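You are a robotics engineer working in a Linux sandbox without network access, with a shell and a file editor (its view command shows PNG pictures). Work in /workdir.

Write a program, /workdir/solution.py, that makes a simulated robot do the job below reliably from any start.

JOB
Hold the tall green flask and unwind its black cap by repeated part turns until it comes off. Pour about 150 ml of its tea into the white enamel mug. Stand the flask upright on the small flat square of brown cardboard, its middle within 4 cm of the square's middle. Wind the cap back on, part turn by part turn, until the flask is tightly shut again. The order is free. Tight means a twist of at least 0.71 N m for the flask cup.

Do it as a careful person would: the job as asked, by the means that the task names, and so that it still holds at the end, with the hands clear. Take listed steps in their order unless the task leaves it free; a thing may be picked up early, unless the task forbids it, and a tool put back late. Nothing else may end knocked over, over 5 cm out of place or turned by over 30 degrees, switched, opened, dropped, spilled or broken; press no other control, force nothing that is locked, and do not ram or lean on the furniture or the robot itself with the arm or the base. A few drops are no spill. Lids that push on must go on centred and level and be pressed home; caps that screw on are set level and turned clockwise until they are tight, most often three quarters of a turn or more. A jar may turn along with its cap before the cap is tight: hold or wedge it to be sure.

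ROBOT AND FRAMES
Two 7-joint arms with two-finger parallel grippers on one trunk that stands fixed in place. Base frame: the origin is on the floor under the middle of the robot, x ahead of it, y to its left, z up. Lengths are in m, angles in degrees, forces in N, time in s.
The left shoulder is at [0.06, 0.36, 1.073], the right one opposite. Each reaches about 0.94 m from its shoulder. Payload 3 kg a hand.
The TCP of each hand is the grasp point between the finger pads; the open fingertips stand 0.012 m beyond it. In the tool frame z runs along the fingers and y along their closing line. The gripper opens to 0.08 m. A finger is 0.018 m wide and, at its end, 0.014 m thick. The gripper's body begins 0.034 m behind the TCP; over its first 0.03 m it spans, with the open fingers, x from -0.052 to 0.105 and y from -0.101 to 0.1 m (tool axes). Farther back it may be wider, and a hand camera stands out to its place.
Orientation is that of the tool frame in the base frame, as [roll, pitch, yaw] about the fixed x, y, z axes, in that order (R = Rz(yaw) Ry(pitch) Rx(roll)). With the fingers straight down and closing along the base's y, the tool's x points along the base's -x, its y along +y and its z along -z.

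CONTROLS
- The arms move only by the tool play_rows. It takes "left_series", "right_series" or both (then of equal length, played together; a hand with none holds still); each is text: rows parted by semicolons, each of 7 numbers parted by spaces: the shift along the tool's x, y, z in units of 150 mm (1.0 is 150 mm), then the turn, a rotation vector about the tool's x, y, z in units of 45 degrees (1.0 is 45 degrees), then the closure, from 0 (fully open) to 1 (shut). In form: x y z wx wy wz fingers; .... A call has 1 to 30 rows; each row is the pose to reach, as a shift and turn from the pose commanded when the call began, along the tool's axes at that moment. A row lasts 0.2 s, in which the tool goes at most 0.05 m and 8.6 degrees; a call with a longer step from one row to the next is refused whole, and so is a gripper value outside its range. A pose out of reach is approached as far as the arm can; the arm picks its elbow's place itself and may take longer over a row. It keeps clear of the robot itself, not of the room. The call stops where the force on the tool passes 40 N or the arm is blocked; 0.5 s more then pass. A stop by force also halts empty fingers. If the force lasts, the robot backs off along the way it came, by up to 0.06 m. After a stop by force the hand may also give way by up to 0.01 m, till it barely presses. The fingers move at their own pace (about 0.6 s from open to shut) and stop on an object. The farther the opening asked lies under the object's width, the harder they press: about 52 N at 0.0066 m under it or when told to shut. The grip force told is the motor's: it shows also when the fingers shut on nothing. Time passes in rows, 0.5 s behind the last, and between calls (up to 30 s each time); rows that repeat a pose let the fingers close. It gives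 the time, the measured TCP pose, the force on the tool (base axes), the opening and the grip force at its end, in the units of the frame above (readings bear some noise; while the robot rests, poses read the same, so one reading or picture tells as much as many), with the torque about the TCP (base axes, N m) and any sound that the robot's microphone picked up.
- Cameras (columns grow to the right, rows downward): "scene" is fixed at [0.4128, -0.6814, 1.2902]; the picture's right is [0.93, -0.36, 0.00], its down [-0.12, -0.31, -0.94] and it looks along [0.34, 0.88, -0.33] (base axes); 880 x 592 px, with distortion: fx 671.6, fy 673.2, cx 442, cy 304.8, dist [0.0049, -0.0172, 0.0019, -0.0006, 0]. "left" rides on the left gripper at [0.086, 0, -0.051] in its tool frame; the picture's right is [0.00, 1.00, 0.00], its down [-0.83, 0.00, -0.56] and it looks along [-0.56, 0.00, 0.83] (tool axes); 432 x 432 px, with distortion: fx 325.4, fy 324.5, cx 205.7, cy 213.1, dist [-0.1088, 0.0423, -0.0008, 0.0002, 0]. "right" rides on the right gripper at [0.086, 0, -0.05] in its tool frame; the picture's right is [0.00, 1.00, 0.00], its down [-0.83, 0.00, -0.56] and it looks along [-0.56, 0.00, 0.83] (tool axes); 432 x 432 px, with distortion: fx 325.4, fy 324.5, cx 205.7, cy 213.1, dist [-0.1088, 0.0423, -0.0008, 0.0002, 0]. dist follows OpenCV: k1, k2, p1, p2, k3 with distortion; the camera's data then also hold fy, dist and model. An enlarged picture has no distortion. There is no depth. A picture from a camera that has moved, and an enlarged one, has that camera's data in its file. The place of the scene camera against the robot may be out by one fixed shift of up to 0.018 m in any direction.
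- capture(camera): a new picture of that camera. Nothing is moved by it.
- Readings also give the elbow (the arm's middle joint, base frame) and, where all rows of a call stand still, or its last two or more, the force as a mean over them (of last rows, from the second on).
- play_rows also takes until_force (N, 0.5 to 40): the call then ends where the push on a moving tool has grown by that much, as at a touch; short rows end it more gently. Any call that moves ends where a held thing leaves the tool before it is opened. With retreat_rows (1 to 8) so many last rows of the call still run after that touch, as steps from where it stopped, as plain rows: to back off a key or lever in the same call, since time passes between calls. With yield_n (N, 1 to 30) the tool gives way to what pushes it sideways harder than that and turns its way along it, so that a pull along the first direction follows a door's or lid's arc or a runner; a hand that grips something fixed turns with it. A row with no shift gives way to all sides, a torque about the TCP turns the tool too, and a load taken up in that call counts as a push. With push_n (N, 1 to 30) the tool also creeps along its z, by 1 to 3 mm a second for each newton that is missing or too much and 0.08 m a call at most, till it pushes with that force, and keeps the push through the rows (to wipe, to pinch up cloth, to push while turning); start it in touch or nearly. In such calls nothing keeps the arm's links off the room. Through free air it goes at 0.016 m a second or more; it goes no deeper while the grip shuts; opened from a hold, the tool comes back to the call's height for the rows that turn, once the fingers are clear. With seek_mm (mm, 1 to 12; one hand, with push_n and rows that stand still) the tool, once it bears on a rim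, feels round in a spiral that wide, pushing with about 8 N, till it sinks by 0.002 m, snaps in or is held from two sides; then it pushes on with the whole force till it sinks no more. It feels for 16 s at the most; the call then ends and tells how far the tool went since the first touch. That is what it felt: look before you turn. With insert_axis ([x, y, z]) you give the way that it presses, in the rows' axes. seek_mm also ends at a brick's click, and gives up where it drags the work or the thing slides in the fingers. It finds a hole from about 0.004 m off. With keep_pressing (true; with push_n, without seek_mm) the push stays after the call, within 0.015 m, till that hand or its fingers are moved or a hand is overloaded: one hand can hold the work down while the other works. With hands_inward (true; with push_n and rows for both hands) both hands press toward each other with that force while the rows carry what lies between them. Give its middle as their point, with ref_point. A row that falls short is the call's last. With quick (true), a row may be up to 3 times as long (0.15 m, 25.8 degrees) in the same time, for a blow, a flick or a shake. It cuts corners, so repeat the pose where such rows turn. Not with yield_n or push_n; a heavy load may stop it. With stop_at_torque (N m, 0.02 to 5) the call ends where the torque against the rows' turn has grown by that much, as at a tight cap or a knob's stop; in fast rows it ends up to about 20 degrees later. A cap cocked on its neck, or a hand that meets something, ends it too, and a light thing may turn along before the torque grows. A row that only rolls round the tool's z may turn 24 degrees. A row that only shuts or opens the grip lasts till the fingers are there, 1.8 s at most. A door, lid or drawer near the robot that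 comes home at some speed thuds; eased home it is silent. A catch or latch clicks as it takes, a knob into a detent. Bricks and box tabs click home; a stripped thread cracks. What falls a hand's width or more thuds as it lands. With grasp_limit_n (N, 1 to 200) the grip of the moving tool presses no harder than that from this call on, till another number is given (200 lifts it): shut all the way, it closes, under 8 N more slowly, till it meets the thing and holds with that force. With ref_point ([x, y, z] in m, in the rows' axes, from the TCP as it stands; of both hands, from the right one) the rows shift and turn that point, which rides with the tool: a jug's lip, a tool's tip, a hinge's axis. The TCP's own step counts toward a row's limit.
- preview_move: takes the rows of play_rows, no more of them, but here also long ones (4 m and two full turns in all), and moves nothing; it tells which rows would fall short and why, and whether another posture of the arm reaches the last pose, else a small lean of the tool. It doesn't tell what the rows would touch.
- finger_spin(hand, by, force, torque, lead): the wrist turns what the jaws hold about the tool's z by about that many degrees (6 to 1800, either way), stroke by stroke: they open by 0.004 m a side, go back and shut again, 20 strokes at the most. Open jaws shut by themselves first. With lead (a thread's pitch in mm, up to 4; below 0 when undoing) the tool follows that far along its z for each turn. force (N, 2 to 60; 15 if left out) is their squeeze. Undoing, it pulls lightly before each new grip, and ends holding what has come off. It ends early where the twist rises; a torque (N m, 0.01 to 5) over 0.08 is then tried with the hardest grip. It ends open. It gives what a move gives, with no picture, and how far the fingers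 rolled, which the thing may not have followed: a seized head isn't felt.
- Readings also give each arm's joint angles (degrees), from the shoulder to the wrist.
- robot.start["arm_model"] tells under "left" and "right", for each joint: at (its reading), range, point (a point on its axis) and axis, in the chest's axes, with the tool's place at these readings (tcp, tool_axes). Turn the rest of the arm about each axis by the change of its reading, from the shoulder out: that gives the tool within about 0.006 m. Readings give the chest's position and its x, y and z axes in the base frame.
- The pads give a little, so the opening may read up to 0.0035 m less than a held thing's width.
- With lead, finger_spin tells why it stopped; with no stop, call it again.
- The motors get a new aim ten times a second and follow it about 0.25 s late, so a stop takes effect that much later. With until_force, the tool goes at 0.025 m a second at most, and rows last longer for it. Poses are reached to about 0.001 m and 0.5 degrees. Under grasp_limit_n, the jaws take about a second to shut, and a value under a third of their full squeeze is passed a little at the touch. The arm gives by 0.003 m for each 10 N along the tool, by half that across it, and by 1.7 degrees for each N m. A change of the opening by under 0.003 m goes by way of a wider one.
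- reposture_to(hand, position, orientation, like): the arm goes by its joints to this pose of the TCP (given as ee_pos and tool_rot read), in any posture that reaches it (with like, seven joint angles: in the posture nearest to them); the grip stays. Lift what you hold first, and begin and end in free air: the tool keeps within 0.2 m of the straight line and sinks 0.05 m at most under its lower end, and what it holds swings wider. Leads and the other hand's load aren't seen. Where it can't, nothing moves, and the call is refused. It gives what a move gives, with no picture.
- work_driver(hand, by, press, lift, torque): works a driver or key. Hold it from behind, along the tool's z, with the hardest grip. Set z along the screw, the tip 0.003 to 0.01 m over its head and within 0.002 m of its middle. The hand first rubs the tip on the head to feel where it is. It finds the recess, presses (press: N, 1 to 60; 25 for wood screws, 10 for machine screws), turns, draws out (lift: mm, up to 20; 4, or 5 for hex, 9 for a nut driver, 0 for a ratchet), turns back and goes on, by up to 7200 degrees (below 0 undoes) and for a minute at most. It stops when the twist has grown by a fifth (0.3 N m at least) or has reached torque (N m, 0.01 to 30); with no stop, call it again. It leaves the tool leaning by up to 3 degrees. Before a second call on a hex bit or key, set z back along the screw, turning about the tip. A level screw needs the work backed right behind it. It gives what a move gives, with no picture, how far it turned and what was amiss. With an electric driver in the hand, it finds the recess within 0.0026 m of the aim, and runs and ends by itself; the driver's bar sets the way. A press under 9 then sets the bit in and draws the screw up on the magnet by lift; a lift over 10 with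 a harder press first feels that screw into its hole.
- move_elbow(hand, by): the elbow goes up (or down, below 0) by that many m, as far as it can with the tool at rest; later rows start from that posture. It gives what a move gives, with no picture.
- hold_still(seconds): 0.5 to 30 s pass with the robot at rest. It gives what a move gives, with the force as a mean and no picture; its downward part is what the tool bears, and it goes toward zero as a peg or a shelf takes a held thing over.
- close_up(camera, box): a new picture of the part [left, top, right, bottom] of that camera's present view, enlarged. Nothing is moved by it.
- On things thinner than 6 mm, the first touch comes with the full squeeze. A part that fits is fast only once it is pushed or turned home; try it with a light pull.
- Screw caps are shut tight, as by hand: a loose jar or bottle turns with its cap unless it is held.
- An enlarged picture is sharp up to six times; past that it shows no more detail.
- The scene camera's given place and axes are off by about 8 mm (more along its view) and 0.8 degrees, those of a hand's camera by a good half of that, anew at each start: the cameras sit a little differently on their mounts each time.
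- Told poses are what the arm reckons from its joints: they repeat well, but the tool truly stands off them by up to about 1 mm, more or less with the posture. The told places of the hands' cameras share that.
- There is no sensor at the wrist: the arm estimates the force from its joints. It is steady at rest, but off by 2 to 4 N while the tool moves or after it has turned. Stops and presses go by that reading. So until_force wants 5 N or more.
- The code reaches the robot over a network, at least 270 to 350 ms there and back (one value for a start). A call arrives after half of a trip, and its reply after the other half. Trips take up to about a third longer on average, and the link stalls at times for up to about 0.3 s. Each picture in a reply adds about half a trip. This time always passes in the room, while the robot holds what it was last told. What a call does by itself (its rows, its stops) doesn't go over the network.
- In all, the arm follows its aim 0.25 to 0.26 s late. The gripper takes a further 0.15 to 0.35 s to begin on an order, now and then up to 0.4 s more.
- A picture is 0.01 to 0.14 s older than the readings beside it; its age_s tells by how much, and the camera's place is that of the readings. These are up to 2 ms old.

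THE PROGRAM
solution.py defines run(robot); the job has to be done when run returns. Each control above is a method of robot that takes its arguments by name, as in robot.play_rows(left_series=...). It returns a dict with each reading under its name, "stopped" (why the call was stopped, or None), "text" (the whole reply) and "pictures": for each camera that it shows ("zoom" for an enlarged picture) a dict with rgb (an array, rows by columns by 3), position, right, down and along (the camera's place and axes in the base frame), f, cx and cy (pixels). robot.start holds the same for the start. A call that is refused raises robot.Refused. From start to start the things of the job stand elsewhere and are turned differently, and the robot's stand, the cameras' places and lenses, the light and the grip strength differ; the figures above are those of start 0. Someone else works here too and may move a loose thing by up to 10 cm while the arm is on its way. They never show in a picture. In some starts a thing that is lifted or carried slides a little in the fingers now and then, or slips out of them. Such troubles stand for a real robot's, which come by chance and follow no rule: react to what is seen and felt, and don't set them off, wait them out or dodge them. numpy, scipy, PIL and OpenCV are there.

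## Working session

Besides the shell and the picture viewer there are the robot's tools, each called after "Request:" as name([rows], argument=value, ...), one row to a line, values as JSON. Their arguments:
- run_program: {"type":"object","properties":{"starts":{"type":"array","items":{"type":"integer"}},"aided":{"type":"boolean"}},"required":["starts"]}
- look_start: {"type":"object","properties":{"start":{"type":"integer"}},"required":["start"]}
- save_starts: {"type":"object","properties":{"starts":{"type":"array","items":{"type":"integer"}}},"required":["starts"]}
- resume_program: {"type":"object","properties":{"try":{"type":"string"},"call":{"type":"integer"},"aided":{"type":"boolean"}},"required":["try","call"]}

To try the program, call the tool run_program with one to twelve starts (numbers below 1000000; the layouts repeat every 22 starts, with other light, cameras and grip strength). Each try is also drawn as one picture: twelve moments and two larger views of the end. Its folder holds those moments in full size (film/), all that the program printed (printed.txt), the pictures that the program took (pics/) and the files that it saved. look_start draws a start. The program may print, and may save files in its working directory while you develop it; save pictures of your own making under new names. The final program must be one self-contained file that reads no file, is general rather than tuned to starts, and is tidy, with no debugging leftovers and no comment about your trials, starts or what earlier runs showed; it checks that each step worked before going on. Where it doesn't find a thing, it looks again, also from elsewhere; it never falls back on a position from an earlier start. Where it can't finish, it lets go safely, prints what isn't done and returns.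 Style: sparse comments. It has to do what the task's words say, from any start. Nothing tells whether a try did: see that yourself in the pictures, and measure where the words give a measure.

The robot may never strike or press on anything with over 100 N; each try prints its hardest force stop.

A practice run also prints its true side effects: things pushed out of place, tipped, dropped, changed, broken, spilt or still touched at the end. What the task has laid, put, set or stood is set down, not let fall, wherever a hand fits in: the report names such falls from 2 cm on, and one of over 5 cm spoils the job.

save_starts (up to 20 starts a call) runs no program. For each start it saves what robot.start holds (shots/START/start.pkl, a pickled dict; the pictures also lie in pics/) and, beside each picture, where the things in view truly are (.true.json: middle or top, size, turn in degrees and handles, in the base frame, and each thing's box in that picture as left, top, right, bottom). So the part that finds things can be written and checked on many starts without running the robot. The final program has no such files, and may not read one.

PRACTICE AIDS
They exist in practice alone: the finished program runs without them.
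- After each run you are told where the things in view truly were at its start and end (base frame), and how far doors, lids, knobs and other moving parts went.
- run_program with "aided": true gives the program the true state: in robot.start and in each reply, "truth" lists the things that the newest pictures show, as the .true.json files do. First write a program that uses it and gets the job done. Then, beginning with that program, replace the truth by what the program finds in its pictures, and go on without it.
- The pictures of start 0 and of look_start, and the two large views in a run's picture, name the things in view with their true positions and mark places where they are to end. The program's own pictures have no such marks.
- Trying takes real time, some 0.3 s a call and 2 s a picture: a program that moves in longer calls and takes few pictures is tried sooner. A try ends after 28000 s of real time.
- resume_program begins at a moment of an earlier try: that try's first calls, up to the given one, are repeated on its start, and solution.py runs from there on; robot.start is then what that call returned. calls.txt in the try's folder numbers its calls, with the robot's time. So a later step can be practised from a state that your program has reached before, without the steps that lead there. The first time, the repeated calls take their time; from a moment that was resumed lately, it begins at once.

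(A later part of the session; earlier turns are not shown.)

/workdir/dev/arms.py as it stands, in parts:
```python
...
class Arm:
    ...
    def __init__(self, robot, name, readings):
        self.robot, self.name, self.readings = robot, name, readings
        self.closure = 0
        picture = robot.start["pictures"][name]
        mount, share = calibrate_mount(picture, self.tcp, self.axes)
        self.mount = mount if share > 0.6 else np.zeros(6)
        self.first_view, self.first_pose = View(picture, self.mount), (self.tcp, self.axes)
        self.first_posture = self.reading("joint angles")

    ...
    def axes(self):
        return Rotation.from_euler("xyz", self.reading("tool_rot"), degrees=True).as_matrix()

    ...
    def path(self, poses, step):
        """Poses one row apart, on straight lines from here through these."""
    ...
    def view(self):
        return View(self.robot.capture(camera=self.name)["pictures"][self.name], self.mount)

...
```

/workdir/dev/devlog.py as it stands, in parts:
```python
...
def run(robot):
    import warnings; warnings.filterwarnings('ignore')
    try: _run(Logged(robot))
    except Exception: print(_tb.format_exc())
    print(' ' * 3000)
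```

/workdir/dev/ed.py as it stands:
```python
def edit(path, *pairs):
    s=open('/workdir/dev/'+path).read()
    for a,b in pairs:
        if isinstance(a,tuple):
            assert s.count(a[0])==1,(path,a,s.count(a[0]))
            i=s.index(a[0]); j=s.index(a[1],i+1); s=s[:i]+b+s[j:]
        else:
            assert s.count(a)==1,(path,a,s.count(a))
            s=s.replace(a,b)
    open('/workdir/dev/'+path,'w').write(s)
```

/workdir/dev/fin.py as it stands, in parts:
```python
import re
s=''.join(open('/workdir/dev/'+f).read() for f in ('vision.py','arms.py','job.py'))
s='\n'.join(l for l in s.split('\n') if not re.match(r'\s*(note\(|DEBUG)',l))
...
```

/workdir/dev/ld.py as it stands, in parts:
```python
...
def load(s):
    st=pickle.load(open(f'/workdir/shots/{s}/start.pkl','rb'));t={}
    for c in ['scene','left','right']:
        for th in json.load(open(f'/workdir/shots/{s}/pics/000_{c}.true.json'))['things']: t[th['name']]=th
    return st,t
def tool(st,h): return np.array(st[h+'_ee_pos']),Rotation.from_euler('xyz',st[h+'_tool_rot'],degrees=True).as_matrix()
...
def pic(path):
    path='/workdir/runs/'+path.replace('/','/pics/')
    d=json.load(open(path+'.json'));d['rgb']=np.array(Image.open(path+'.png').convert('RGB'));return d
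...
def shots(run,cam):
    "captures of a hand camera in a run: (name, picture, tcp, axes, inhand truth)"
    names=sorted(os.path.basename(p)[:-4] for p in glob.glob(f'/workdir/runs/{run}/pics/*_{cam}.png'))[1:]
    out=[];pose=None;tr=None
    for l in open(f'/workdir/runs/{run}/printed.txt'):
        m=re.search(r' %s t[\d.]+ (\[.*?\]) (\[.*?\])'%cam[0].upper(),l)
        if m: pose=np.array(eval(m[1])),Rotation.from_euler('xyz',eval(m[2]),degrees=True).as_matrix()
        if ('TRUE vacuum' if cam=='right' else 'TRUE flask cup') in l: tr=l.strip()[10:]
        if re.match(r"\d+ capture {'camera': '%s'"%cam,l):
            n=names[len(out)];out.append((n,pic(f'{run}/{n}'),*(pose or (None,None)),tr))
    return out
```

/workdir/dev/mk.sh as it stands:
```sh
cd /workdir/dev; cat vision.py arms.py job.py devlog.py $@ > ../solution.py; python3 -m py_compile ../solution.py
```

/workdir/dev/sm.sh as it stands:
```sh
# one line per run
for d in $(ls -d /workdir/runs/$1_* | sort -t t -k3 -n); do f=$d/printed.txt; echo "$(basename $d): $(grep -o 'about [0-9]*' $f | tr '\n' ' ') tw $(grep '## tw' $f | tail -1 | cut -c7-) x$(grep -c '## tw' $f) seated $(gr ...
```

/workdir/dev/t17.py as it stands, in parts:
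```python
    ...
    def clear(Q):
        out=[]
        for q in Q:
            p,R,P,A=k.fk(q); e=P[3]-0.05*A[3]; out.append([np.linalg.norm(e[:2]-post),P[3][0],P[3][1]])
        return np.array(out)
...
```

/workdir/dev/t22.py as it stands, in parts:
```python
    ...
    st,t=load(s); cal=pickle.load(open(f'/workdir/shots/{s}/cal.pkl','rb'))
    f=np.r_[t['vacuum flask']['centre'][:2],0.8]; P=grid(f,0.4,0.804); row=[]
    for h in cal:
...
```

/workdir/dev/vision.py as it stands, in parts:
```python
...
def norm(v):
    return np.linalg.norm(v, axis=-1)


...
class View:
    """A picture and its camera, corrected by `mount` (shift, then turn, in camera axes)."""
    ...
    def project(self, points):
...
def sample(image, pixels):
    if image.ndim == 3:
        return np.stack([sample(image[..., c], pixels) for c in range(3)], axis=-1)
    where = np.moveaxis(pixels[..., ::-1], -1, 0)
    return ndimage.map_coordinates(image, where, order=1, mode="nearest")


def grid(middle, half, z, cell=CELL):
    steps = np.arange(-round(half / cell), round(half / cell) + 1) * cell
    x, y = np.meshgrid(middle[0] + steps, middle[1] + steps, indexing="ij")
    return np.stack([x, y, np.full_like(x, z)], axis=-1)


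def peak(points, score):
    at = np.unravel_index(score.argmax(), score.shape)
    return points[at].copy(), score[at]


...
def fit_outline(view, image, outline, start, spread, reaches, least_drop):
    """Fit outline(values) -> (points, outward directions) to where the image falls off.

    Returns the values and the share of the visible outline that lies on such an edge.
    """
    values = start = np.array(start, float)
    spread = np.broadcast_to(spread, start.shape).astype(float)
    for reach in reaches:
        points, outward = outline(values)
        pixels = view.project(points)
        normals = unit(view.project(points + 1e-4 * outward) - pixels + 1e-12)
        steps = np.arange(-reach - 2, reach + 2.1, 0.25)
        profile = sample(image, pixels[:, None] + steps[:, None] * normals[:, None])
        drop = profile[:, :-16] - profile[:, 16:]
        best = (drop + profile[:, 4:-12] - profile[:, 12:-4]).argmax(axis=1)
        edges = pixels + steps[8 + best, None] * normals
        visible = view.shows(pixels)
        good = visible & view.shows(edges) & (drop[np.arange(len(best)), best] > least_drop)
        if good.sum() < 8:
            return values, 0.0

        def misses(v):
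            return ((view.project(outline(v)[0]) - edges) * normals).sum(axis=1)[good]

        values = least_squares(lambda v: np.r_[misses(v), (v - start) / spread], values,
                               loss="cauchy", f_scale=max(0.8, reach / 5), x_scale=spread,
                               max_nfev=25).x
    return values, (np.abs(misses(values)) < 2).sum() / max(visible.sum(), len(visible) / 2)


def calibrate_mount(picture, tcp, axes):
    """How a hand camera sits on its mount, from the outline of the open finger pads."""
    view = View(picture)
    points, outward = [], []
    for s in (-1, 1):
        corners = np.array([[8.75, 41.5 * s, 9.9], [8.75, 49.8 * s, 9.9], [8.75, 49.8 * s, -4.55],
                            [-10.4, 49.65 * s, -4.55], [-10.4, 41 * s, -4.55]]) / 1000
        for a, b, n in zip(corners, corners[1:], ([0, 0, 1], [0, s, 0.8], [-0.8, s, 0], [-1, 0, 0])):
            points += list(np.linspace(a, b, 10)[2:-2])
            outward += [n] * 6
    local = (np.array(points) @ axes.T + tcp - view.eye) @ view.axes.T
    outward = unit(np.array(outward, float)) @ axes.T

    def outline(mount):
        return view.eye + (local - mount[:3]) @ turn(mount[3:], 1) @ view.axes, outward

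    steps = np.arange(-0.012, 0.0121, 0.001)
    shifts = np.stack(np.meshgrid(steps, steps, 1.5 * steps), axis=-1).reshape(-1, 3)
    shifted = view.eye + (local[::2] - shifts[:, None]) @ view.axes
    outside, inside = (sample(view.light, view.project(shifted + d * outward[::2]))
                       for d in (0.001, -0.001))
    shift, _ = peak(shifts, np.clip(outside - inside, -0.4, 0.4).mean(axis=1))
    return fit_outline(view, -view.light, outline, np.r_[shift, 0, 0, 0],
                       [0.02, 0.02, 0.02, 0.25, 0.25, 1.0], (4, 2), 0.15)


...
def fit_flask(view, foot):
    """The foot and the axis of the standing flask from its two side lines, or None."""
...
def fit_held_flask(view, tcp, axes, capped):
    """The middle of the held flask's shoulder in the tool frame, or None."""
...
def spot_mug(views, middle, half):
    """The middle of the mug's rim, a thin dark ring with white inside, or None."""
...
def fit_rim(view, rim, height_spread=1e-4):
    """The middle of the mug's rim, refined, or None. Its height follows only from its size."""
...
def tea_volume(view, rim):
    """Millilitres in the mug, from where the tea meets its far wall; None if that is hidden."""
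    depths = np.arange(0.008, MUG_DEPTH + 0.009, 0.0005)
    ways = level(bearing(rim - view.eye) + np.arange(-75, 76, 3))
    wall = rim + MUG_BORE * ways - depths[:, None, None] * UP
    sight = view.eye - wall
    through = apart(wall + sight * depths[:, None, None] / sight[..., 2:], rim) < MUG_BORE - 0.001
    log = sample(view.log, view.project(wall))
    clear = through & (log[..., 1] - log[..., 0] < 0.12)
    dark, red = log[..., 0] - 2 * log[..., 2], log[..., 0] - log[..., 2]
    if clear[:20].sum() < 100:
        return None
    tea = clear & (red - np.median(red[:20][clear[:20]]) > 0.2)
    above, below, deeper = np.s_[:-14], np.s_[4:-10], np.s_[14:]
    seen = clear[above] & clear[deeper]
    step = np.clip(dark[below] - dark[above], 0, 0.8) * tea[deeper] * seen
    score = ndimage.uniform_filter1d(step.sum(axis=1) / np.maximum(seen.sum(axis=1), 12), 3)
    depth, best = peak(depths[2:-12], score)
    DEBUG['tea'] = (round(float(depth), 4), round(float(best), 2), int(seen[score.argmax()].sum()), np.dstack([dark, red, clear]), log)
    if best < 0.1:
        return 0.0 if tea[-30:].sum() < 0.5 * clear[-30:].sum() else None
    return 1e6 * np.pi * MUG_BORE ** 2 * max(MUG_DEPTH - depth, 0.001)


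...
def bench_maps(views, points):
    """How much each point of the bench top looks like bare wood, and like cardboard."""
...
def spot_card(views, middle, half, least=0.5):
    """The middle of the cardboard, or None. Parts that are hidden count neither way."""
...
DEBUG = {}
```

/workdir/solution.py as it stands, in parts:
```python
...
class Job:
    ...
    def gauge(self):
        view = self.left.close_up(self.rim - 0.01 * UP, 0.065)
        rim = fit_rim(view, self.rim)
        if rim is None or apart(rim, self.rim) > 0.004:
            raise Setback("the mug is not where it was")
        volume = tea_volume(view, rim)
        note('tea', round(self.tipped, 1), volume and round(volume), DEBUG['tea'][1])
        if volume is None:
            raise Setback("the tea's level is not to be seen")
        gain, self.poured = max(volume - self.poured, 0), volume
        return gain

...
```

View /workdir/pics/b.png

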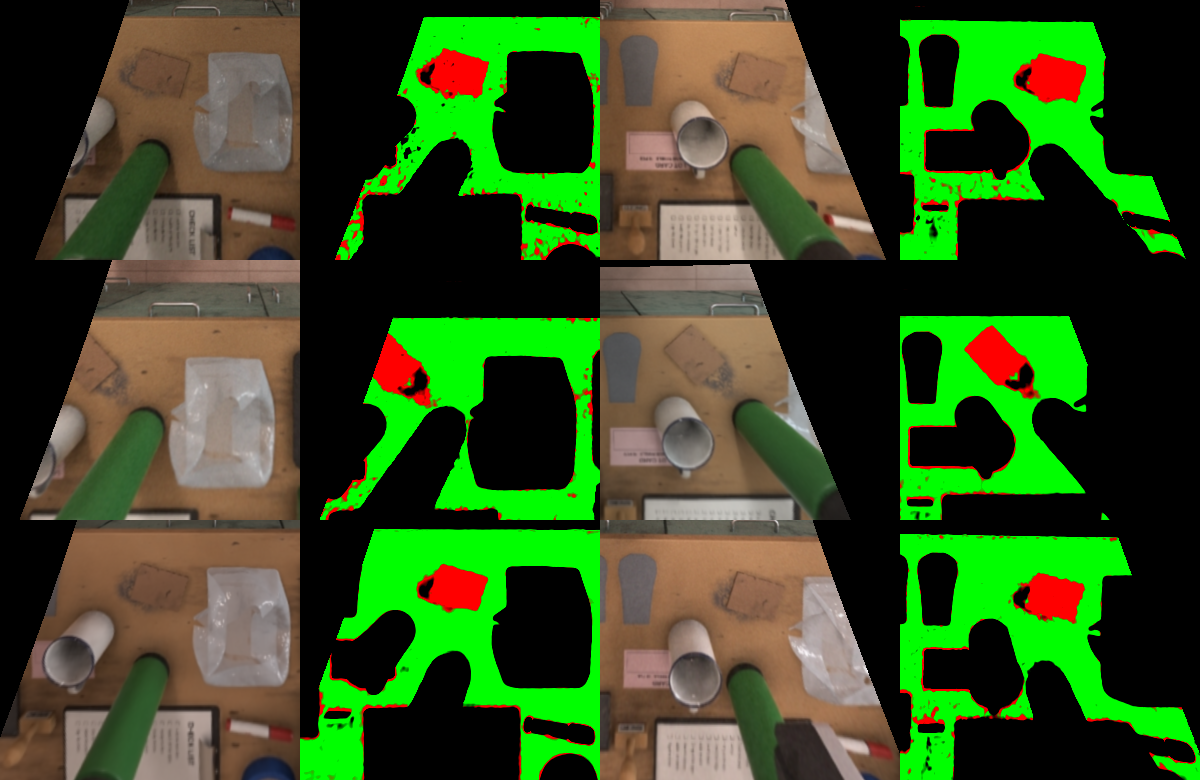

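```bash
cd /workdir/dev; cat > t23.py <<'E'
import os; os.environ['OMP_NUM_THREADS']='1'; os.environ['OPENBLAS_NUM_THREADS']='1'
from vision import *
from ld import *
import sys
from multiprocessing import Pool
cv2.setNumThreads(1)
def one(s):
    st,t=load(s); cf=f'/workdir/shots/{s}/cal.pkl'
    if 'cal' in sys.argv:
        pickle.dump({h:calibrate_mount(st['pictures'][h],*tool(st,h)) for h in('left','right')},open(cf,'wb'))
    cal=pickle.load(open(cf,'rb')); out=[]
    c=np.array(t['cardboard scrap']['centre'])
    for k,h in enumerate(cal):
        v=View(st['pictures'][h],cal[h][0]); f=spot_card([v],c,0.15,0.75)
        out.append([s,k,*cal[h][0]*[1e3,1e3,1e3,1,1,1],cal[h][1],*((f-c)[:2]*1000 if f is not None else [np.nan]*2)])
    return out
if __name__=='__main__':
    S=sorted(int(d) for d in os.listdir('/workdir/shots'))
    R=np.array(sum(Pool(2).map(one,S),[]))
    print(np.nanpercentile(R,[0,2,16,50,84,98,100],axis=0))
    print(R[(abs(R[:,5:7]).max(1)>0.5)|(R[:,8]<0.76)|(np.hypot(R[:,9],R[:,10])>11)|(abs(R[:,4])>13)])
E
time python3 t23.py
```

```text
[[   0.      0.     -7.12  -10.77  -18.1    -1.7    -1.81   -1.14    0.6   -14.    -10.  ]
 [   3.      0.     -5.53   -5.68  -12.39   -0.09   -0.11   -0.73    0.75   -8.     -6.  ]
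 [  25.36    0.     -2.41   -3.03   -6.55   -0.05   -0.04   -0.33    0.88   -4.     -2.  ]
 [2039.      0.5     0.24   -0.03   -0.42    0.      0.01    0.      1.     -2.      0.  ]
 [2093.64    1.      2.93    2.75    5.01    0.06    0.06    0.27    1.      2.      2.  ]
 [2277.      1.      5.83    5.3    10.52    0.69    0.63    0.59    1.      5.2     4.  ]
 [2308.      1.      8.61    8.81   15.68    1.74    2.96    0.87    1.     10.     10.  ]]
[[   0.      0.      0.17    0.83   -8.22    0.06   -0.01   -0.36    0.75   -8.      0.  ]
 [   4.      1.      2.31    2.57   -4.24    0.09   -1.65    0.61    1.      4.     -8.  ]
 [  25.      1.     -4.34   -1.66   -2.18   -0.04    0.94   -0.67    1.     -4.      0.  ]
 [  29.      0.     -1.36   -1.22   -1.05    0.12    0.59   -0.2     1.      2.      2.  ]
 [2009.      0.      2.68   -5.22    2.63    1.31    0.03   -0.2     1.       nan     nan]
 [2014.      0.      1.92    3.26   -9.41    0.06   -0.02   -0.11    0.75   -4.      4.  ]
 [2025.      0.      2.42    3.59  -14.54   -0.04   -0.06    0.19    0.9    -6.      0.  ]
 [2026.      0.     -3.2    -4.06   -7.1     0.04    0.66   -0.25    1.       nan     nan]
 [2026.      1.      0.09   -0.29    6.01    0.01    0.95   -0.03    0.9     0.      4.  ]
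 [2029.      0.      8.61    1.86  -11.6     0.02   -0.07   -0.31    0.6      nan     nan]
 [2031.      0.      1.91   -1.55    0.36    0.03    0.72   -0.5     0.94   -4.      2.  ]
 [2032.      0.      3.58   -3.97   -5.27    0.09    0.02    0.      0.75    0.     -2.  ]
 [2036.      0.     -1.6     0.95   -9.53    0.09    2.96   -1.14    1.       nan     nan]
 [2039.      0.      1.57    0.71    0.91    0.      1.73   -1.11    0.98     nan     nan]
 [2039.      1.      1.82   -4.14    0.26    1.08   -0.06    0.04    1.     -8.      0.  ]
 [2040.      0.      1.25   -0.31  -13.61    0.04    0.02    0.15    0.98    0.     -4.  ]
 [2042.      1.      3.82   -3.38   15.68    0.01    0.     -0.07    0.79    4.      2.  ]
 [2050.      0.      1.45   -1.51    3.01    0.02   -0.      0.19    0.75     nan     nan]
 [2051.      0.     -0.94   -1.51   -2.87    0.03   -0.     -0.6     0.75   -2.      2.  ]
 [2056.      0.      0.79    2.23  -13.72    0.05   -0.04   -0.18    0.88   -2.      0.  ]
 [2060.      0.      8.35    2.93   -2.19    0.02   -0.01    0.58    0.74    0.      0.  ]
 [2063.      0.     -0.84    0.18    3.9     0.03    0.54   -0.01    0.96   -8.      4.  ]
 [2072.      0.      3.54    1.99   -0.31    0.03   -0.02   -0.39    0.75     nan     nan]
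 [2080.      1.     -2.03    2.94  -18.1    -0.04    0.01    0.02    1.      0.     -2.  ]
 [2083.      0.     -1.14    4.05   -2.47    0.04    0.01    0.04    0.75     nan     nan]
 [2084.      0.      1.65   -0.38    4.25    1.74    0.04   -0.07    1.    -14.     -4.  ]
 [2084.      1.      5.65    0.06   -3.93    0.04   -1.81    0.87    0.9     4.    -10.  ]
 [2087.      0.     -5.29    0.63   -3.34    0.08    2.1    -0.95    1.      0.     10.  ]
 [2088.      1.      2.13   -5.14    1.91    1.23    0.06    0.03    1.     -8.     -2.  ]
 [2094.      0.     -3.54   -1.29   -3.98    1.4     0.04   -0.1     1.       nan     nan]
 [2099.      1.      1.11    1.67    9.38    1.14   -0.07    0.21    1.       nan     nan]
 [2110.      1.     -3.92   -1.35    3.66    1.14   -0.05    0.4     0.98   -4.     -2.  ]
 [2211.      1.      3.09    0.6     2.27   -1.7    -0.03    0.13    1.     10.      2.  ]
 [2299.      1.      3.36   -0.16  -13.1     0.     -0.      0.19    0.88   -2.     -2.  ]]
real	0m15.724s
user	0m28.894s
sys	0m0.513s
```

```bash
cd /workdir/dev; python3 - <<'E'
from ed import edit
edit('vision.py',(("        values = least_squares(lambda v: np.r_[misses(v)","    return values, (np.abs"),'''        def costs(v):
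            soft, miss = max(0.8, reach / 5), misses(v)
            return np.r_[soft * np.sign(miss) * np.sqrt(np.log1p((miss / soft) ** 2)), (v - start) / spread]

        values = least_squares(costs, values, x_scale=spread, max_nfev=25).x
'''))
E
python3 t23.py cal; cat > t24.py <<'E'
from vision import *
from ld import *
import sys
ims=[]
for a in sys.argv[1:]:
    s,h=a.split(':');h={'l':'left','r':'right'}[h]
    st,t=load(s); m,sh=calibrate_mount(st['pictures'][h],*tool(st,h)); tcp,axes=tool(st,h)
    v=View(st['pictures'][h],m); im=cv2.resize(np.uint8(255*(st['pictures'][h]['rgb']/255)**0.7),None,fx=1.5,fy=1.5)
    for k in (-1,1):
        c=np.array([[8.75, 41.5 * k, 9.9], [8.75, 49.8 * k, 9.9], [8.75, 49.8 * k, -4.55],[-10.4, 49.65 * k, -4.55], [-10.4, 41 * k, -4.55]])/1000
        cv2.polylines(im,[np.int32((v.project(c@axes.T+tcp)+.5)*1.5*16-8)],False,(255,0,0),1,cv2.LINE_AA,4)
    ims.append(im[400:]); print(a,m*[1e3,1e3,1e3,1,1,1],sh)
Image.fromarray(np.vstack([np.hstack(ims[i:i+2]) for i in range(0,len(ims),2)])).save('/workdir/pics/b.png')
E
rm ../pics/b.png; python3 t24.py 2029:l 2060:l 2042:r 2072:l
```

```text
[[   0.      0.     -7.15  -10.94  -18.1    -0.13   -0.13   -0.98    0.6   -10.     -8.  ]
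 [   3.      0.     -5.33   -6.12  -12.39   -0.08   -0.09   -0.64    0.75   -6.     -6.  ]
 [  25.36    0.     -2.33   -3.14   -6.54   -0.04   -0.04   -0.32    0.88   -4.     -2.  ]
 [2039.      0.5     0.26   -0.09   -0.48    0.      0.      0.01    1.     -2.      0.  ]
 [2093.64    1.      2.98    2.75    5.08    0.06    0.06    0.28    1.      2.      2.  ]
 [2277.      1.      5.84    5.3    10.52    0.12    0.12    0.57    1.      5.2     4.  ]
 [2308.      1.      8.6     8.82   15.68    0.18    0.15    0.74    1.      6.      4.  ]]
[[   0.      0.      0.18    0.83   -8.21    0.05   -0.01   -0.36    0.75   -8.      0.  ]
 [   7.      0.      3.44    5.21  -11.33    0.05    0.07   -0.33    0.69   -2.     -2.  ]
 [2014.      0.      1.92    3.26   -9.41    0.05   -0.02   -0.11    0.75   -4.      4.  ]
 [2025.      0.      2.41    3.59  -14.54   -0.03   -0.05    0.19    0.9    -6.      0.  ]
 [2029.      0.      8.6     1.86  -11.6     0.02   -0.06   -0.3     0.6      nan     nan]
 [2032.      0.      3.58   -4.     -5.25    0.07    0.02    0.      0.75    0.     -2.  ]
 [2040.      0.      1.25   -0.31  -13.61    0.04    0.02    0.15    0.98    0.     -4.  ]
 [2042.      1.      3.83   -3.37   15.68    0.01    0.     -0.07    0.79    4.      2.  ]
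 [2050.      0.      1.45   -1.51    3.01    0.02   -0.      0.19    0.75     nan     nan]
 [2051.      0.     -0.92   -1.5    -2.87    0.03   -0.01   -0.58    0.75   -2.      2.  ]
 [2056.      0.      0.79    2.23  -13.72    0.05   -0.04   -0.18    0.88   -2.      0.  ]
 [2060.      0.      8.33    2.93   -2.19    0.02   -0.01    0.57    0.74    0.      0.  ]
 [2072.      0.      3.55    1.99   -0.32    0.03   -0.02   -0.39    0.75     nan     nan]
 [2080.      1.     -2.03    2.95  -18.1    -0.04    0.01    0.02    1.      0.     -2.  ]
 [2083.      0.     -1.14    4.04   -2.47    0.03    0.01    0.04    0.75     nan     nan]
 [2299.      1.      3.36   -0.16  -13.1     0.     -0.      0.19    0.88   -2.     -2.  ]]
2029:l [  8.6    1.86 -11.6    0.02  -0.06  -0.3 ] 0.6041666666666666
2060:l [ 8.33  2.93 -2.19  0.02 -0.01  0.57] 0.7391304347826086
2042:r [ 3.83 -3.37 15.68  0.01  0.   -0.07] 0.7916666666666666
2072:l [ 3.55  1.99 -0.32  0.03 -0.02 -0.39] 0.75
```

View /workdir/pics/b.png

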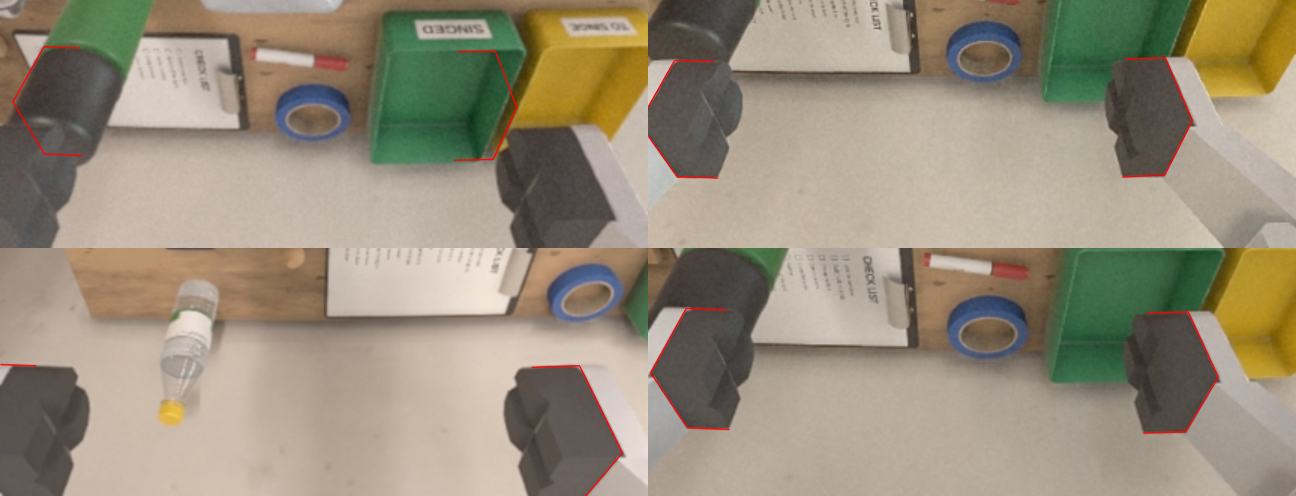

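```bash
cd /workdir/dev; python3 - <<'E'
from ed import edit
edit('vision.py',(("    outside, inside = (sample(view.light, view.project(shifted","    return fit_outline(view, -view.light"),'''    dark = np.clip(view.black, 0, 0.9)
    outside, inside = (sample(dark, view.project(shifted + d * outward[::2])) for d in (0.001, -0.001))
    shift, _ = peak(shifts, (np.clip(inside - outside, -0.4, 0.4) + np.minimum(inside, 0.5)).mean(axis=1))
'''),("1.5 * steps), axis","1.75 * steps), axis"))
E
cat > t25.py <<'E'
from vision import *
from ld import *
for s in sorted(int(d) for d in os.listdir('/workdir/shots')):
    st,t=load(s); cf=f'/workdir/shots/{s}/cal.pkl'; cal=pickle.load(open(cf,'rb'))
    for h in cal:
        m,sh=calibrate_mount(st['pictures'][h],*tool(st,h))
        if norm((m-cal[h][0])[:3])>0.0006 or sh<0.72: print(s,h,m*[1e3,1e3,1e3,1,1,1],round(sh,2),cal[h][0]*[1e3,1e3,1e3,1,1,1],round(cal[h][1],2))
E
python3 t25.py
```

```text
7 left [  3.44   5.21 -11.33   0.05   0.07  -0.33] 0.69 [  3.44   5.21 -11.33   0.05   0.07  -0.33] 0.69
2002 right [-0.67 -0.66 -0.42 -0.03 -0.02 -0.26] 0.9 [-0. -0.  0.  0. -0.  0.] 0.9
2029 left [ 5.5  -4.47 14.83  0.01  0.02  0.27] 0.67 [  8.6    1.86 -11.6    0.02  -0.06  -0.3 ] 0.6
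2032 right [-0.48  3.57  1.64  0.04 -0.1  -0.23] 0.9 [-1.26  3.06  1.99 -0.04 -0.03 -0.92] 0.96
2042 right [ 3.6  -3.51 15.4  -0.    0.   -0.03] 0.71 [ 3.83 -3.37 15.68  0.01  0.   -0.07] 0.79
2075 left [ 1.25  3.89 11.23 -0.02  0.05 -0.05] 0.83 [ 1.7   3.99 11.64 -0.11 -0.06 -0.09] 0.85
```

```bash
cd /workdir/dev; python3 - <<'E'
from ed import edit
edit('vision.py',(("        def costs(v):","    return values, (np.abs"),'''        def costs(change):
            soft = max(0.8, reach / 5)
            miss = misses(values + spread * change) / soft
            return np.r_[soft * np.sign(miss) * np.sqrt(np.log1p(miss ** 2)), (values - start) / spread + change]

        values = values + spread * least_squares(costs, np.zeros(len(values)), max_nfev=25).x
'''))
edit('arms.py',("share > 0.6 else np.zeros(6)","share > 0.5 else np.zeros(6)"))
E
python3 t25.py; python3 t20.py cal; rm ../pics/b.png; python3 t24.py 2029:l 2032:r
```

```text
7 left [  3.44   5.21 -11.33   0.05   0.07  -0.33] 0.69 [  3.44   5.21 -11.33   0.05   0.07  -0.33] 0.69
2002 right [-0.67 -0.66 -0.42 -0.03 -0.02 -0.26] 0.9 [-0. -0.  0.  0. -0.  0.] 0.9
2029 left [ 5.5  -4.47 14.83  0.01  0.02  0.27] 0.67 [  8.6    1.86 -11.6    0.02  -0.06  -0.3 ] 0.6
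2032 right [-0.48  3.57  1.64  0.04 -0.1  -0.23] 0.9 [-1.26  3.06  1.99 -0.04 -0.03 -0.92] 0.96
2042 right [ 3.6  -3.51 15.4  -0.    0.   -0.03] 0.71 [ 3.83 -3.37 15.68  0.01  0.   -0.07] 0.79
2075 left [ 1.25  3.89 11.23 -0.02  0.05 -0.05] 0.83 [ 1.7   3.99 11.64 -0.11 -0.06 -0.09] 0.85
start cal flask mug score card score
[[   0.      0.67    1.      6.      0.44    0.      0.62]
 [   8.      0.75    2.     11.      0.55    1.      0.75]
 [2039.      0.93    7.     15.      0.75    3.      0.87]
 [2220.      1.     20.     21.      0.89    6.      0.95]
 [2308.      1.     42.    999.      0.96    8.      0.97]]
[[   7.      0.69    6.     13.      0.7     2.      0.85]
 [   9.      1.      8.     17.      0.5     6.      0.81]
 [  16.      0.88   11.      9.      0.68    2.      0.62]
 [  31.      0.91    8.    999.      0.47    2.      0.82]
 [2009.      1.      6.     15.      0.57    4.      0.87]
 [2016.      0.96    5.     16.      0.58    5.      0.77]
 [2025.      0.9    28.     12.      0.77    6.      0.91]
 [2029.      0.67    9.     19.      0.76    4.      0.83]
 [2033.      0.94    8.     13.      0.55    4.      0.75]
 [2042.      0.71    6.     11.      0.67    2.      0.88]
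 [2055.      0.88    4.     17.      0.58    4.      0.8 ]
 [2060.      0.74    8.     15.      0.69    1.      0.87]
 [2063.      0.96    1.    999.      0.44    8.      0.95]
 [2066.      1.     42.     16.      0.6     2.      0.89]
 [2076.      1.     26.     19.      0.72    4.      0.84]
 [2077.      0.94    4.     15.      0.52    2.      0.86]
 [2082.      0.88    5.     15.      0.51    1.      0.86]
 [2087.      1.     15.    999.      0.45    5.      0.78]
 [2088.      1.     21.    999.      0.48    4.      0.88]
 [2089.      1.      3.     13.      0.54    4.      0.89]
 [2094.      1.      6.     11.      0.55    4.      0.97]
 [2099.      0.9     8.      9.      0.56    2.      0.73]]
2029:l [ 5.5  -4.47 14.83  0.01  0.02  0.27] 0.6666666666666666
2032:r [-0.48  3.57  1.64  0.04 -0.1  -0.23] 0.8958333333333334
```

View /workdir/pics/b.png

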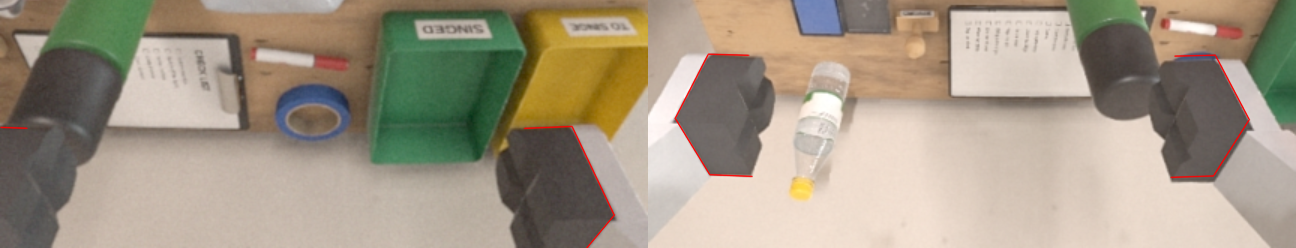

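```bash
cd /workdir/dev; cat > t26.py <<'E'
import os; os.environ['OMP_NUM_THREADS']='1'; os.environ['OPENBLAS_NUM_THREADS']='1'
from vision import *
from ld import *
import sys
from multiprocessing import Pool
cv2.setNumThreads(1)
CASTS=[None,(0.15,0.35,1),(0.40,0.35,1),(0.29,0.2,1),(0.28,0.49,1),(0.38,0.47,0.75),(0.18,0.25,1.3)]
def cam_pose(p):
    A=np.array([p['right'],p['down'],p['along']]); T=np.array([[0,1,0],[-0.829,0,-0.559],[-0.559,0,0.829]])
    return A.T@T
def events(run):
    d=f'/workdir/runs/{run}'; L=open(d+'/printed.txt').read().split('\n')
    names={c:sorted(os.path.basename(p)[:-4] for p in glob.glob(f'{d}/pics/*_{c}*.png') if '/000_' not in p) for c in('left','right','zoom')}
    capped=True; out=[]; rim=None; pose=None
    for i,l in enumerate(L):
        m=re.search(r' R t[\d.]+ (\[.*?\]) (\[.*?\])',l)
        if m: pose=np.array(eval(m[1])),Rotation.from_euler('xyz',eval(m[2]),degrees=True).as_matrix()
        if l.startswith('## seated'): capped=True
        m=re.match(r"\d+ (capture|close_u) {'camera': '(\w+)'",l)
        if not m: continue
        n=names['zoom' if m[1]=='close_u' else m[2]].pop(0)
        nx=[x for x in L[i+1:i+12] if not x.startswith(' ')]
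        if nx[1].startswith('## seat '): capped=False
        vec=lambda s:np.array([float(x) for x in re.search(r'\[(.*?)\]',s)[1].replace(',',' ').split()])
        if nx[0].startswith('## held'): out.append(('held',n,(*pose,capped)))
        elif re.match(r'## flask \d \(arr',nx[0]): out.append(('flask',n,vec(nx[0])))
        elif nx[0].startswith('## mug ['): rim=vec(nx[0]); out.append(('mug',n,rim))
        elif nx[0].startswith('## tea'): out.append(('tea',n,rim))
    return out
def one(run):
    s=int(run.split('start')[1]); st,t=load(s)
    M={h:calibrate_mount(st['pictures'][h],*tool(st,h))[0] for h in('left','right')}; W={}
    for h in M: bench_maps([View(st['pictures'][h],M[h])],grid(t['vacuum flask']['centre'],0.4,0.8)); W[h]=DEBUG['wood']
    ev=events(run); ev=[e for k,e in enumerate(ev) if e[0] in('flask','mug') or k%2]
    res={}
    for kind,n,a in ev:
        p=pic(f'{run}/{n}'); h='right' if kind in('held','flask') else 'left'; row=[]
        for c in CASTS:
            q=dict(p)
            if c: q['rgb']=np.clip(p['rgb']*np.exp([c[0]-W[h][0],0,W[h][1]-c[1]])*c[2],0,255)
            v=View(q,M[h]); sc=0
            if kind=='held': r=fit_held_flask(v,*a); sc=DEBUG['held'][1]
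            if kind=='flask': r=fit_flask(v,a+[0.004,-0.004,0]); r=r and r[0]; sc=DEBUG['flask'][1]
            if kind=='mug': r=spot_mug([v],a,0.03); sc=DEBUG['mug'][0]; r=None if r is None else fit_rim(v,r,0.002)
            if kind=='tea': r=fit_rim(v,a); sc=DEBUG['rim']; r=None if r is None else tea_volume(v,r); r=None if r is None else np.array([r/1000])
            if not c: r0=r
            row.append((999 if r is None or r0 is None else 1000*norm(r-r0),sc))
        res.setdefault(kind,[]).append(row)
    return run,{k:(np.array(r)[...,0].max(0),np.array(r)[...,1].min(0)) for k,r in res.items()}
if __name__=='__main__':
    R=Pool(2).map(one,sys.argv[1:])
    for k,lim in dict(flask=2,held=2,mug=2,tea=6).items():
        print(k,'err',np.max([r[k][0] for _,r in R],0),'min score',np.min([r[k][1] for _,r in R],0))
        for n,r in R:
            if r[k][0].max()>lim: print('   ',n,r[k][0],r[k][1])
E
ls ../runs/030_start44/pics | head -50 | tr '\n' ' ' | cut -c1-600; time python3 t26.py $(cd ../runs; ls -d 027_*)
```

```text
000_left.json 000_left.png 000_right.json 000_right.png 000_scene.json 000_scene.png 002_right.json 002_right.png 005_right.json 005_right.png 007_right.json 007_right.png 011_right.json 011_right.png 012_right.json 012_right.png 015_right.json 015_right.png 017_right.json 017_right.png 020_right.json 020_right.png 022_right.json 022_right.png 025_right.json 025_right.png 027_right.json 027_right.png 031_right.json 031_right.png 054_right.json 054_right.png 056_right.json 056_right.png 059_zoom.json 059_zoom.png 061_right.json 061_right.png 064_right.json 064_right.png 066_zoom.json 066_zoom.p
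flask err [0.   1.76 0.53 1.6  0.28 0.91 2.12] min score [0.9  0.77 0.85 0.85 0.88 0.88 0.88]
    027_start33 [0.   1.76 0.1  1.6  0.05 0.91 2.12] [0.94 0.96 0.92 0.98 0.92 0.94 0.96]
held err [0.   0.76 0.89 3.15 0.67 0.89 0.94] min score [0.61 0.63 0.48 0.55 0.48 0.48 0.62]
    027_start22 [0.   0.44 0.89 3.15 0.14 0.89 0.31] [0.72 0.72 0.67 0.62 0.69 0.67 0.69]
mug err [0.   0.08 0.04 0.05 0.08 0.09 0.07] min score [0.79 0.79 0.79 0.79 0.79 0.79 0.79]
tea err [  0.     2.45   2.45 999.     2.45   4.9  999.  ] min score [0.57 0.57 0.57 0.57 0.57 0.57 0.57]
    027_start23 [  0.   0.   0. 999.   0.   0. 999.] [0.59 0.6  0.59 0.59 0.59 0.59 0.59]
    027_start39 [  0.     0.     2.45   0.     2.45   2.45 999.  ] [0.62 0.63 0.62 0.63 0.62 0.62 0.62]
real	1m35.842s
user	3m4.318s
sys	0m0.687s
```

```bash
cd /workdir/dev; cat > t27.py <<'E'
from t26 import *
for run in ('027_start23','027_start39'):
    s=int(run.split('start')[1]); st,t=load(s); h='left'
    M=calibrate_mount(st['pictures'][h],*tool(st,h))[0]; bench_maps([View(st['pictures'][h],M)],grid(t['vacuum flask']['centre'],0.4,0.8)); W=DEBUG['wood']
    for kind,n,a in events(run):
        if kind!='tea': continue
        p=pic(f'{run}/{n}'); o=[]
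        for c in (None,CASTS[3],CASTS[6]):
            q=dict(p)
            if c: q['rgb']=np.clip(p['rgb']*np.exp([c[0]-W[0],0,W[1]-c[1]])*c[2],0,255)
            v=View(q,M); r=tea_volume(v,fit_rim(v,a)); D=DEBUG['tea'][3]; cl=D[...,2]>0; red=D[...,1]-np.median(D[:20,:,1][cl[:20]])
            o.append((r and round(r),DEBUG['tea'][1],round(float(np.median(red[-30:][cl[-30:]])),2)))
        print(run,n,*o)
E
python3 t27.py | awk 'NR%2'
```

```text
027_start23 054_zoom (0.0, 0.0, 0.17) (0.0, 0.03, 0.19) (0.0, 0.05, 0.2)
027_start23 059_zoom (0.0, 0.01, 0.17) (0.0, 0.04, 0.19) (None, 0.06, 0.2)
027_start23 063_zoom (0.0, 0.02, 0.18) (0.0, 0.05, 0.2) (None, 0.05, 0.21)
027_start23 068_zoom (0.0, 0.01, 0.17) (0.0, 0.05, 0.19) (None, 0.06, 0.2)
027_start23 072_zoom (0.0, 0.06, 0.19) (None, 0.1, 0.22) (5, 0.12, 0.23)
027_start23 077_zoom (49, 0.6, 0.64) (49, 0.61, 0.68) (49, 0.63, 0.72)
027_start23 081_zoom (103, 0.65, 0.52) (103, 0.66, 0.56) (103, 0.67, 0.59)
027_start23 086_zoom (137, 0.71, 0.49) (137, 0.72, 0.52) (135, 0.72, 0.55)
027_start39 053_zoom (0.0, 0.01, 0.15) (0.0, 0.04, 0.17) (0.0, 0.05, 0.18)
027_start39 058_zoom (0.0, 0.0, 0.16) (0.0, 0.03, 0.18) (0.0, 0.04, 0.19)
027_start39 062_zoom (0.0, 0.0, 0.16) (0.0, 0.03, 0.18) (0.0, 0.04, 0.19)
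027_start39 067_zoom (0.0, 0.01, 0.17) (0.0, 0.03, 0.19) (0.0, 0.05, 0.2)
027_start39 072_zoom (0.0, 0.04, 0.18) (0.0, 0.04, 0.19) (None, 0.06, 0.2)
027_start39 076_zoom (34, 0.44, 0.6) (34, 0.45, 0.64) (34, 0.47, 0.67)
027_start39 081_zoom (98, 0.57, 0.51) (98, 0.58, 0.55) (98, 0.59, 0.58)
027_start39 085_zoom (132, 0.7, 0.42) (132, 0.7, 0.45) (130, 0.71, 0.48)
027_start39 090_zoom (140, 0.69, 0.43) (140, 0.7, 0.46) (140, 0.72, 0.49)
```

```bash
cd /workdir/dev; cat > t28.py <<'E'
from t26 import *
def mount(run,h):
    p=pic(f'{run}/000_{h}'); axes=Rotation.from_matrix(cam_pose(p)).as_matrix()
    s=int(run.split('start')[1])
    if os.path.exists(f'/workdir/shots/{s}'):
        st,t=load(s); return calibrate_mount(p,*tool(st,h))[0]
def frames(run):
    for kind,n,a in events(run):
        if kind=='tea':
            v=View(pic(f'{run}/{n}'),np.zeros(6) if M[run] is None else M[run]); r=spot_mug([v],a,0.03)
            if r is None: continue
            r=fit_rim(v,r,0.01); r=fit_rim(v,r,0.01)
            yield n,v,r
M={}
def one(run):
    M[run]=mount(run,'left'); E=[];T=[]
    for n,v,r in frames(run):
        vol=tea_volume(v,r); D=DEBUG['tea'][3]; cl=D[...,2]>0; red=D[...,1]-np.median(D[:20,:,1][cl[:20]])
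        B=DEBUG['tea'][4][...,2]; B=B-np.median(B[:20][cl[:20]])
        k=int((DEBUG['tea'][0]-0.008)/0.0005)+12
        if vol==0: E.append([np.median(red[-30:][cl[-30:]]),np.median(B[-30:][cl[-30:]]),DEBUG['tea'][1]])
        elif vol and vol>25: T.append([np.median(red[k][cl[k]]),np.median(B[k][cl[k]]),DEBUG['tea'][1]])
    if E and T: E=np.array(E);T=np.array(T); return '%s empty red %.2f blue %.2f score %.2f | tea red %.2f blue %.2f score %.2f'%(run,E[:,0].max(),E[:,1].min(),E[:,2].max(),T[:,0].min(),T[:,1].max(),T[:,2].min())
if __name__=='__main__':
    for l in Pool(2).map(one,sys.argv[1:]): print(l)
E
python3 t28.py $(cd ../runs; ls -d 027_* 030_* 031_*) 2>&1 | tail -32
```

```text
027_start19 empty red 0.08 blue -1.10 score 0.03 | tea red 0.32 blue -1.20 score 0.37
027_start22 empty red 0.13 blue -1.14 score 0.06 | tea red 0.32 blue -1.30 score 0.38
027_start23 empty red 0.19 blue -1.29 score 0.06 | tea red 0.38 blue -1.38 score 0.41
027_start28 empty red 0.10 blue -1.10 score 0.01 | tea red 0.34 blue -1.36 score 0.42
027_start33 empty red 0.13 blue -1.11 score 0.00 | tea red 0.41 blue -1.40 score 0.41
027_start38 empty red 0.13 blue -1.26 score 0.04 | tea red 0.39 blue -1.50 score 0.44
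027_start39 empty red 0.18 blue -1.17 score 0.05 | tea red 0.35 blue -1.23 score 0.34
027_start4 empty red 0.12 blue -1.12 score 0.02 | tea red 0.35 blue -1.34 score 0.38
030_start44 empty red 0.08 blue -1.09 score 0.02 | tea red 0.31 blue -1.24 score 0.36
030_start45 empty red 0.14 blue -1.21 score 0.04 | tea red 0.35 blue -1.37 score 0.33
030_start46 empty red 0.08 blue -1.03 score 0.03 | tea red 0.31 blue -1.25 score 0.36
030_start47 empty red 0.13 blue -1.11 score 0.06 | tea red 0.31 blue -1.31 score 0.41
030_start48 empty red 0.10 blue -1.15 score 0.04 | tea red 0.35 blue -1.37 score 0.38
030_start55 empty red 0.10 blue -1.03 score 0.00 | tea red 0.40 blue -1.45 score 0.34
030_start63 empty red 0.17 blue -1.20 score 0.08 | tea red 0.35 blue -1.31 score 0.36
030_start64 empty red 0.10 blue -1.04 score 0.05 | tea red 0.37 blue -1.30 score 0.41
None
031_start130555 empty red 0.08 blue -1.05 score 0.03 | tea red 0.33 blue -1.19 score 0.35
031_start20411 empty red 0.14 blue -1.20 score 0.02 | tea red 0.33 blue -1.29 score 0.38
031_start250013 empty red 0.10 blue -1.10 score 0.07 | tea red 0.32 blue -1.28 score 0.28
031_start333338 empty red 0.10 blue -1.10 score 0.02 | tea red 0.36 blue -1.33 score 0.43
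031_start471119 empty red 0.17 blue -1.22 score 0.08 | tea red 0.42 blue -1.40 score 0.39
031_start5237 empty red 0.14 blue -1.12 score 0.04 | tea red 0.37 blue -1.26 score 0.31
031_start600600 empty red 0.12 blue -1.08 score 0.02 | tea red 0.33 blue -1.23 score 0.41
031_start712345 empty red 0.11 blue -1.15 score 0.03 | tea red 0.33 blue -1.35 score 0.40
031_start77002 empty red 0.13 blue -1.17 score 0.03 | tea red 0.36 blue -1.34 score 0.40
031_start845210 empty red 0.10 blue -1.10 score 0.02 | tea red 0.36 blue -1.30 score 0.45
031_start999001 empty red 0.13 blue -1.17 score 0.04 | tea red 0.36 blue -1.35 score 0.37
```

```bash
cd /workdir/dev; python3 - <<'E'
from ed import edit
edit('vision.py',("np.median(red[:20][clear[:20]]) > 0.2)","np.median(red[:20][clear[:20]]) > 0.09 + 2.5 * depths[:, None])"))
edit('job.py',("        if volume is None:\n","        if volume is None or volume < self.poured - 25:\n"))
E
python3 t26.py 027_start23 027_start39 027_start19 027_start22; sh mk.sh
```

```text
flask err [0.   0.83 0.53 0.8  0.28 0.28 0.64] min score [0.98 0.96 0.96 0.98 0.96 0.98 0.96]
held err [0.   0.44 0.89 3.15 0.25 0.89 0.77] min score [0.71 0.72 0.67 0.55 0.69 0.66 0.62]
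    027_start22 [0.   0.44 0.89 3.15 0.14 0.89 0.31] [0.72 0.72 0.67 0.62 0.69 0.67 0.69]
mug err [0.   0.04 0.03 0.04 0.08 0.09 0.07] min score [0.83 0.84 0.83 0.84 0.83 0.83 0.84]
tea err [0.   0.   2.45 2.45 2.45 2.45 2.45] min score [0.57 0.57 0.57 0.57 0.57 0.57 0.57]
```

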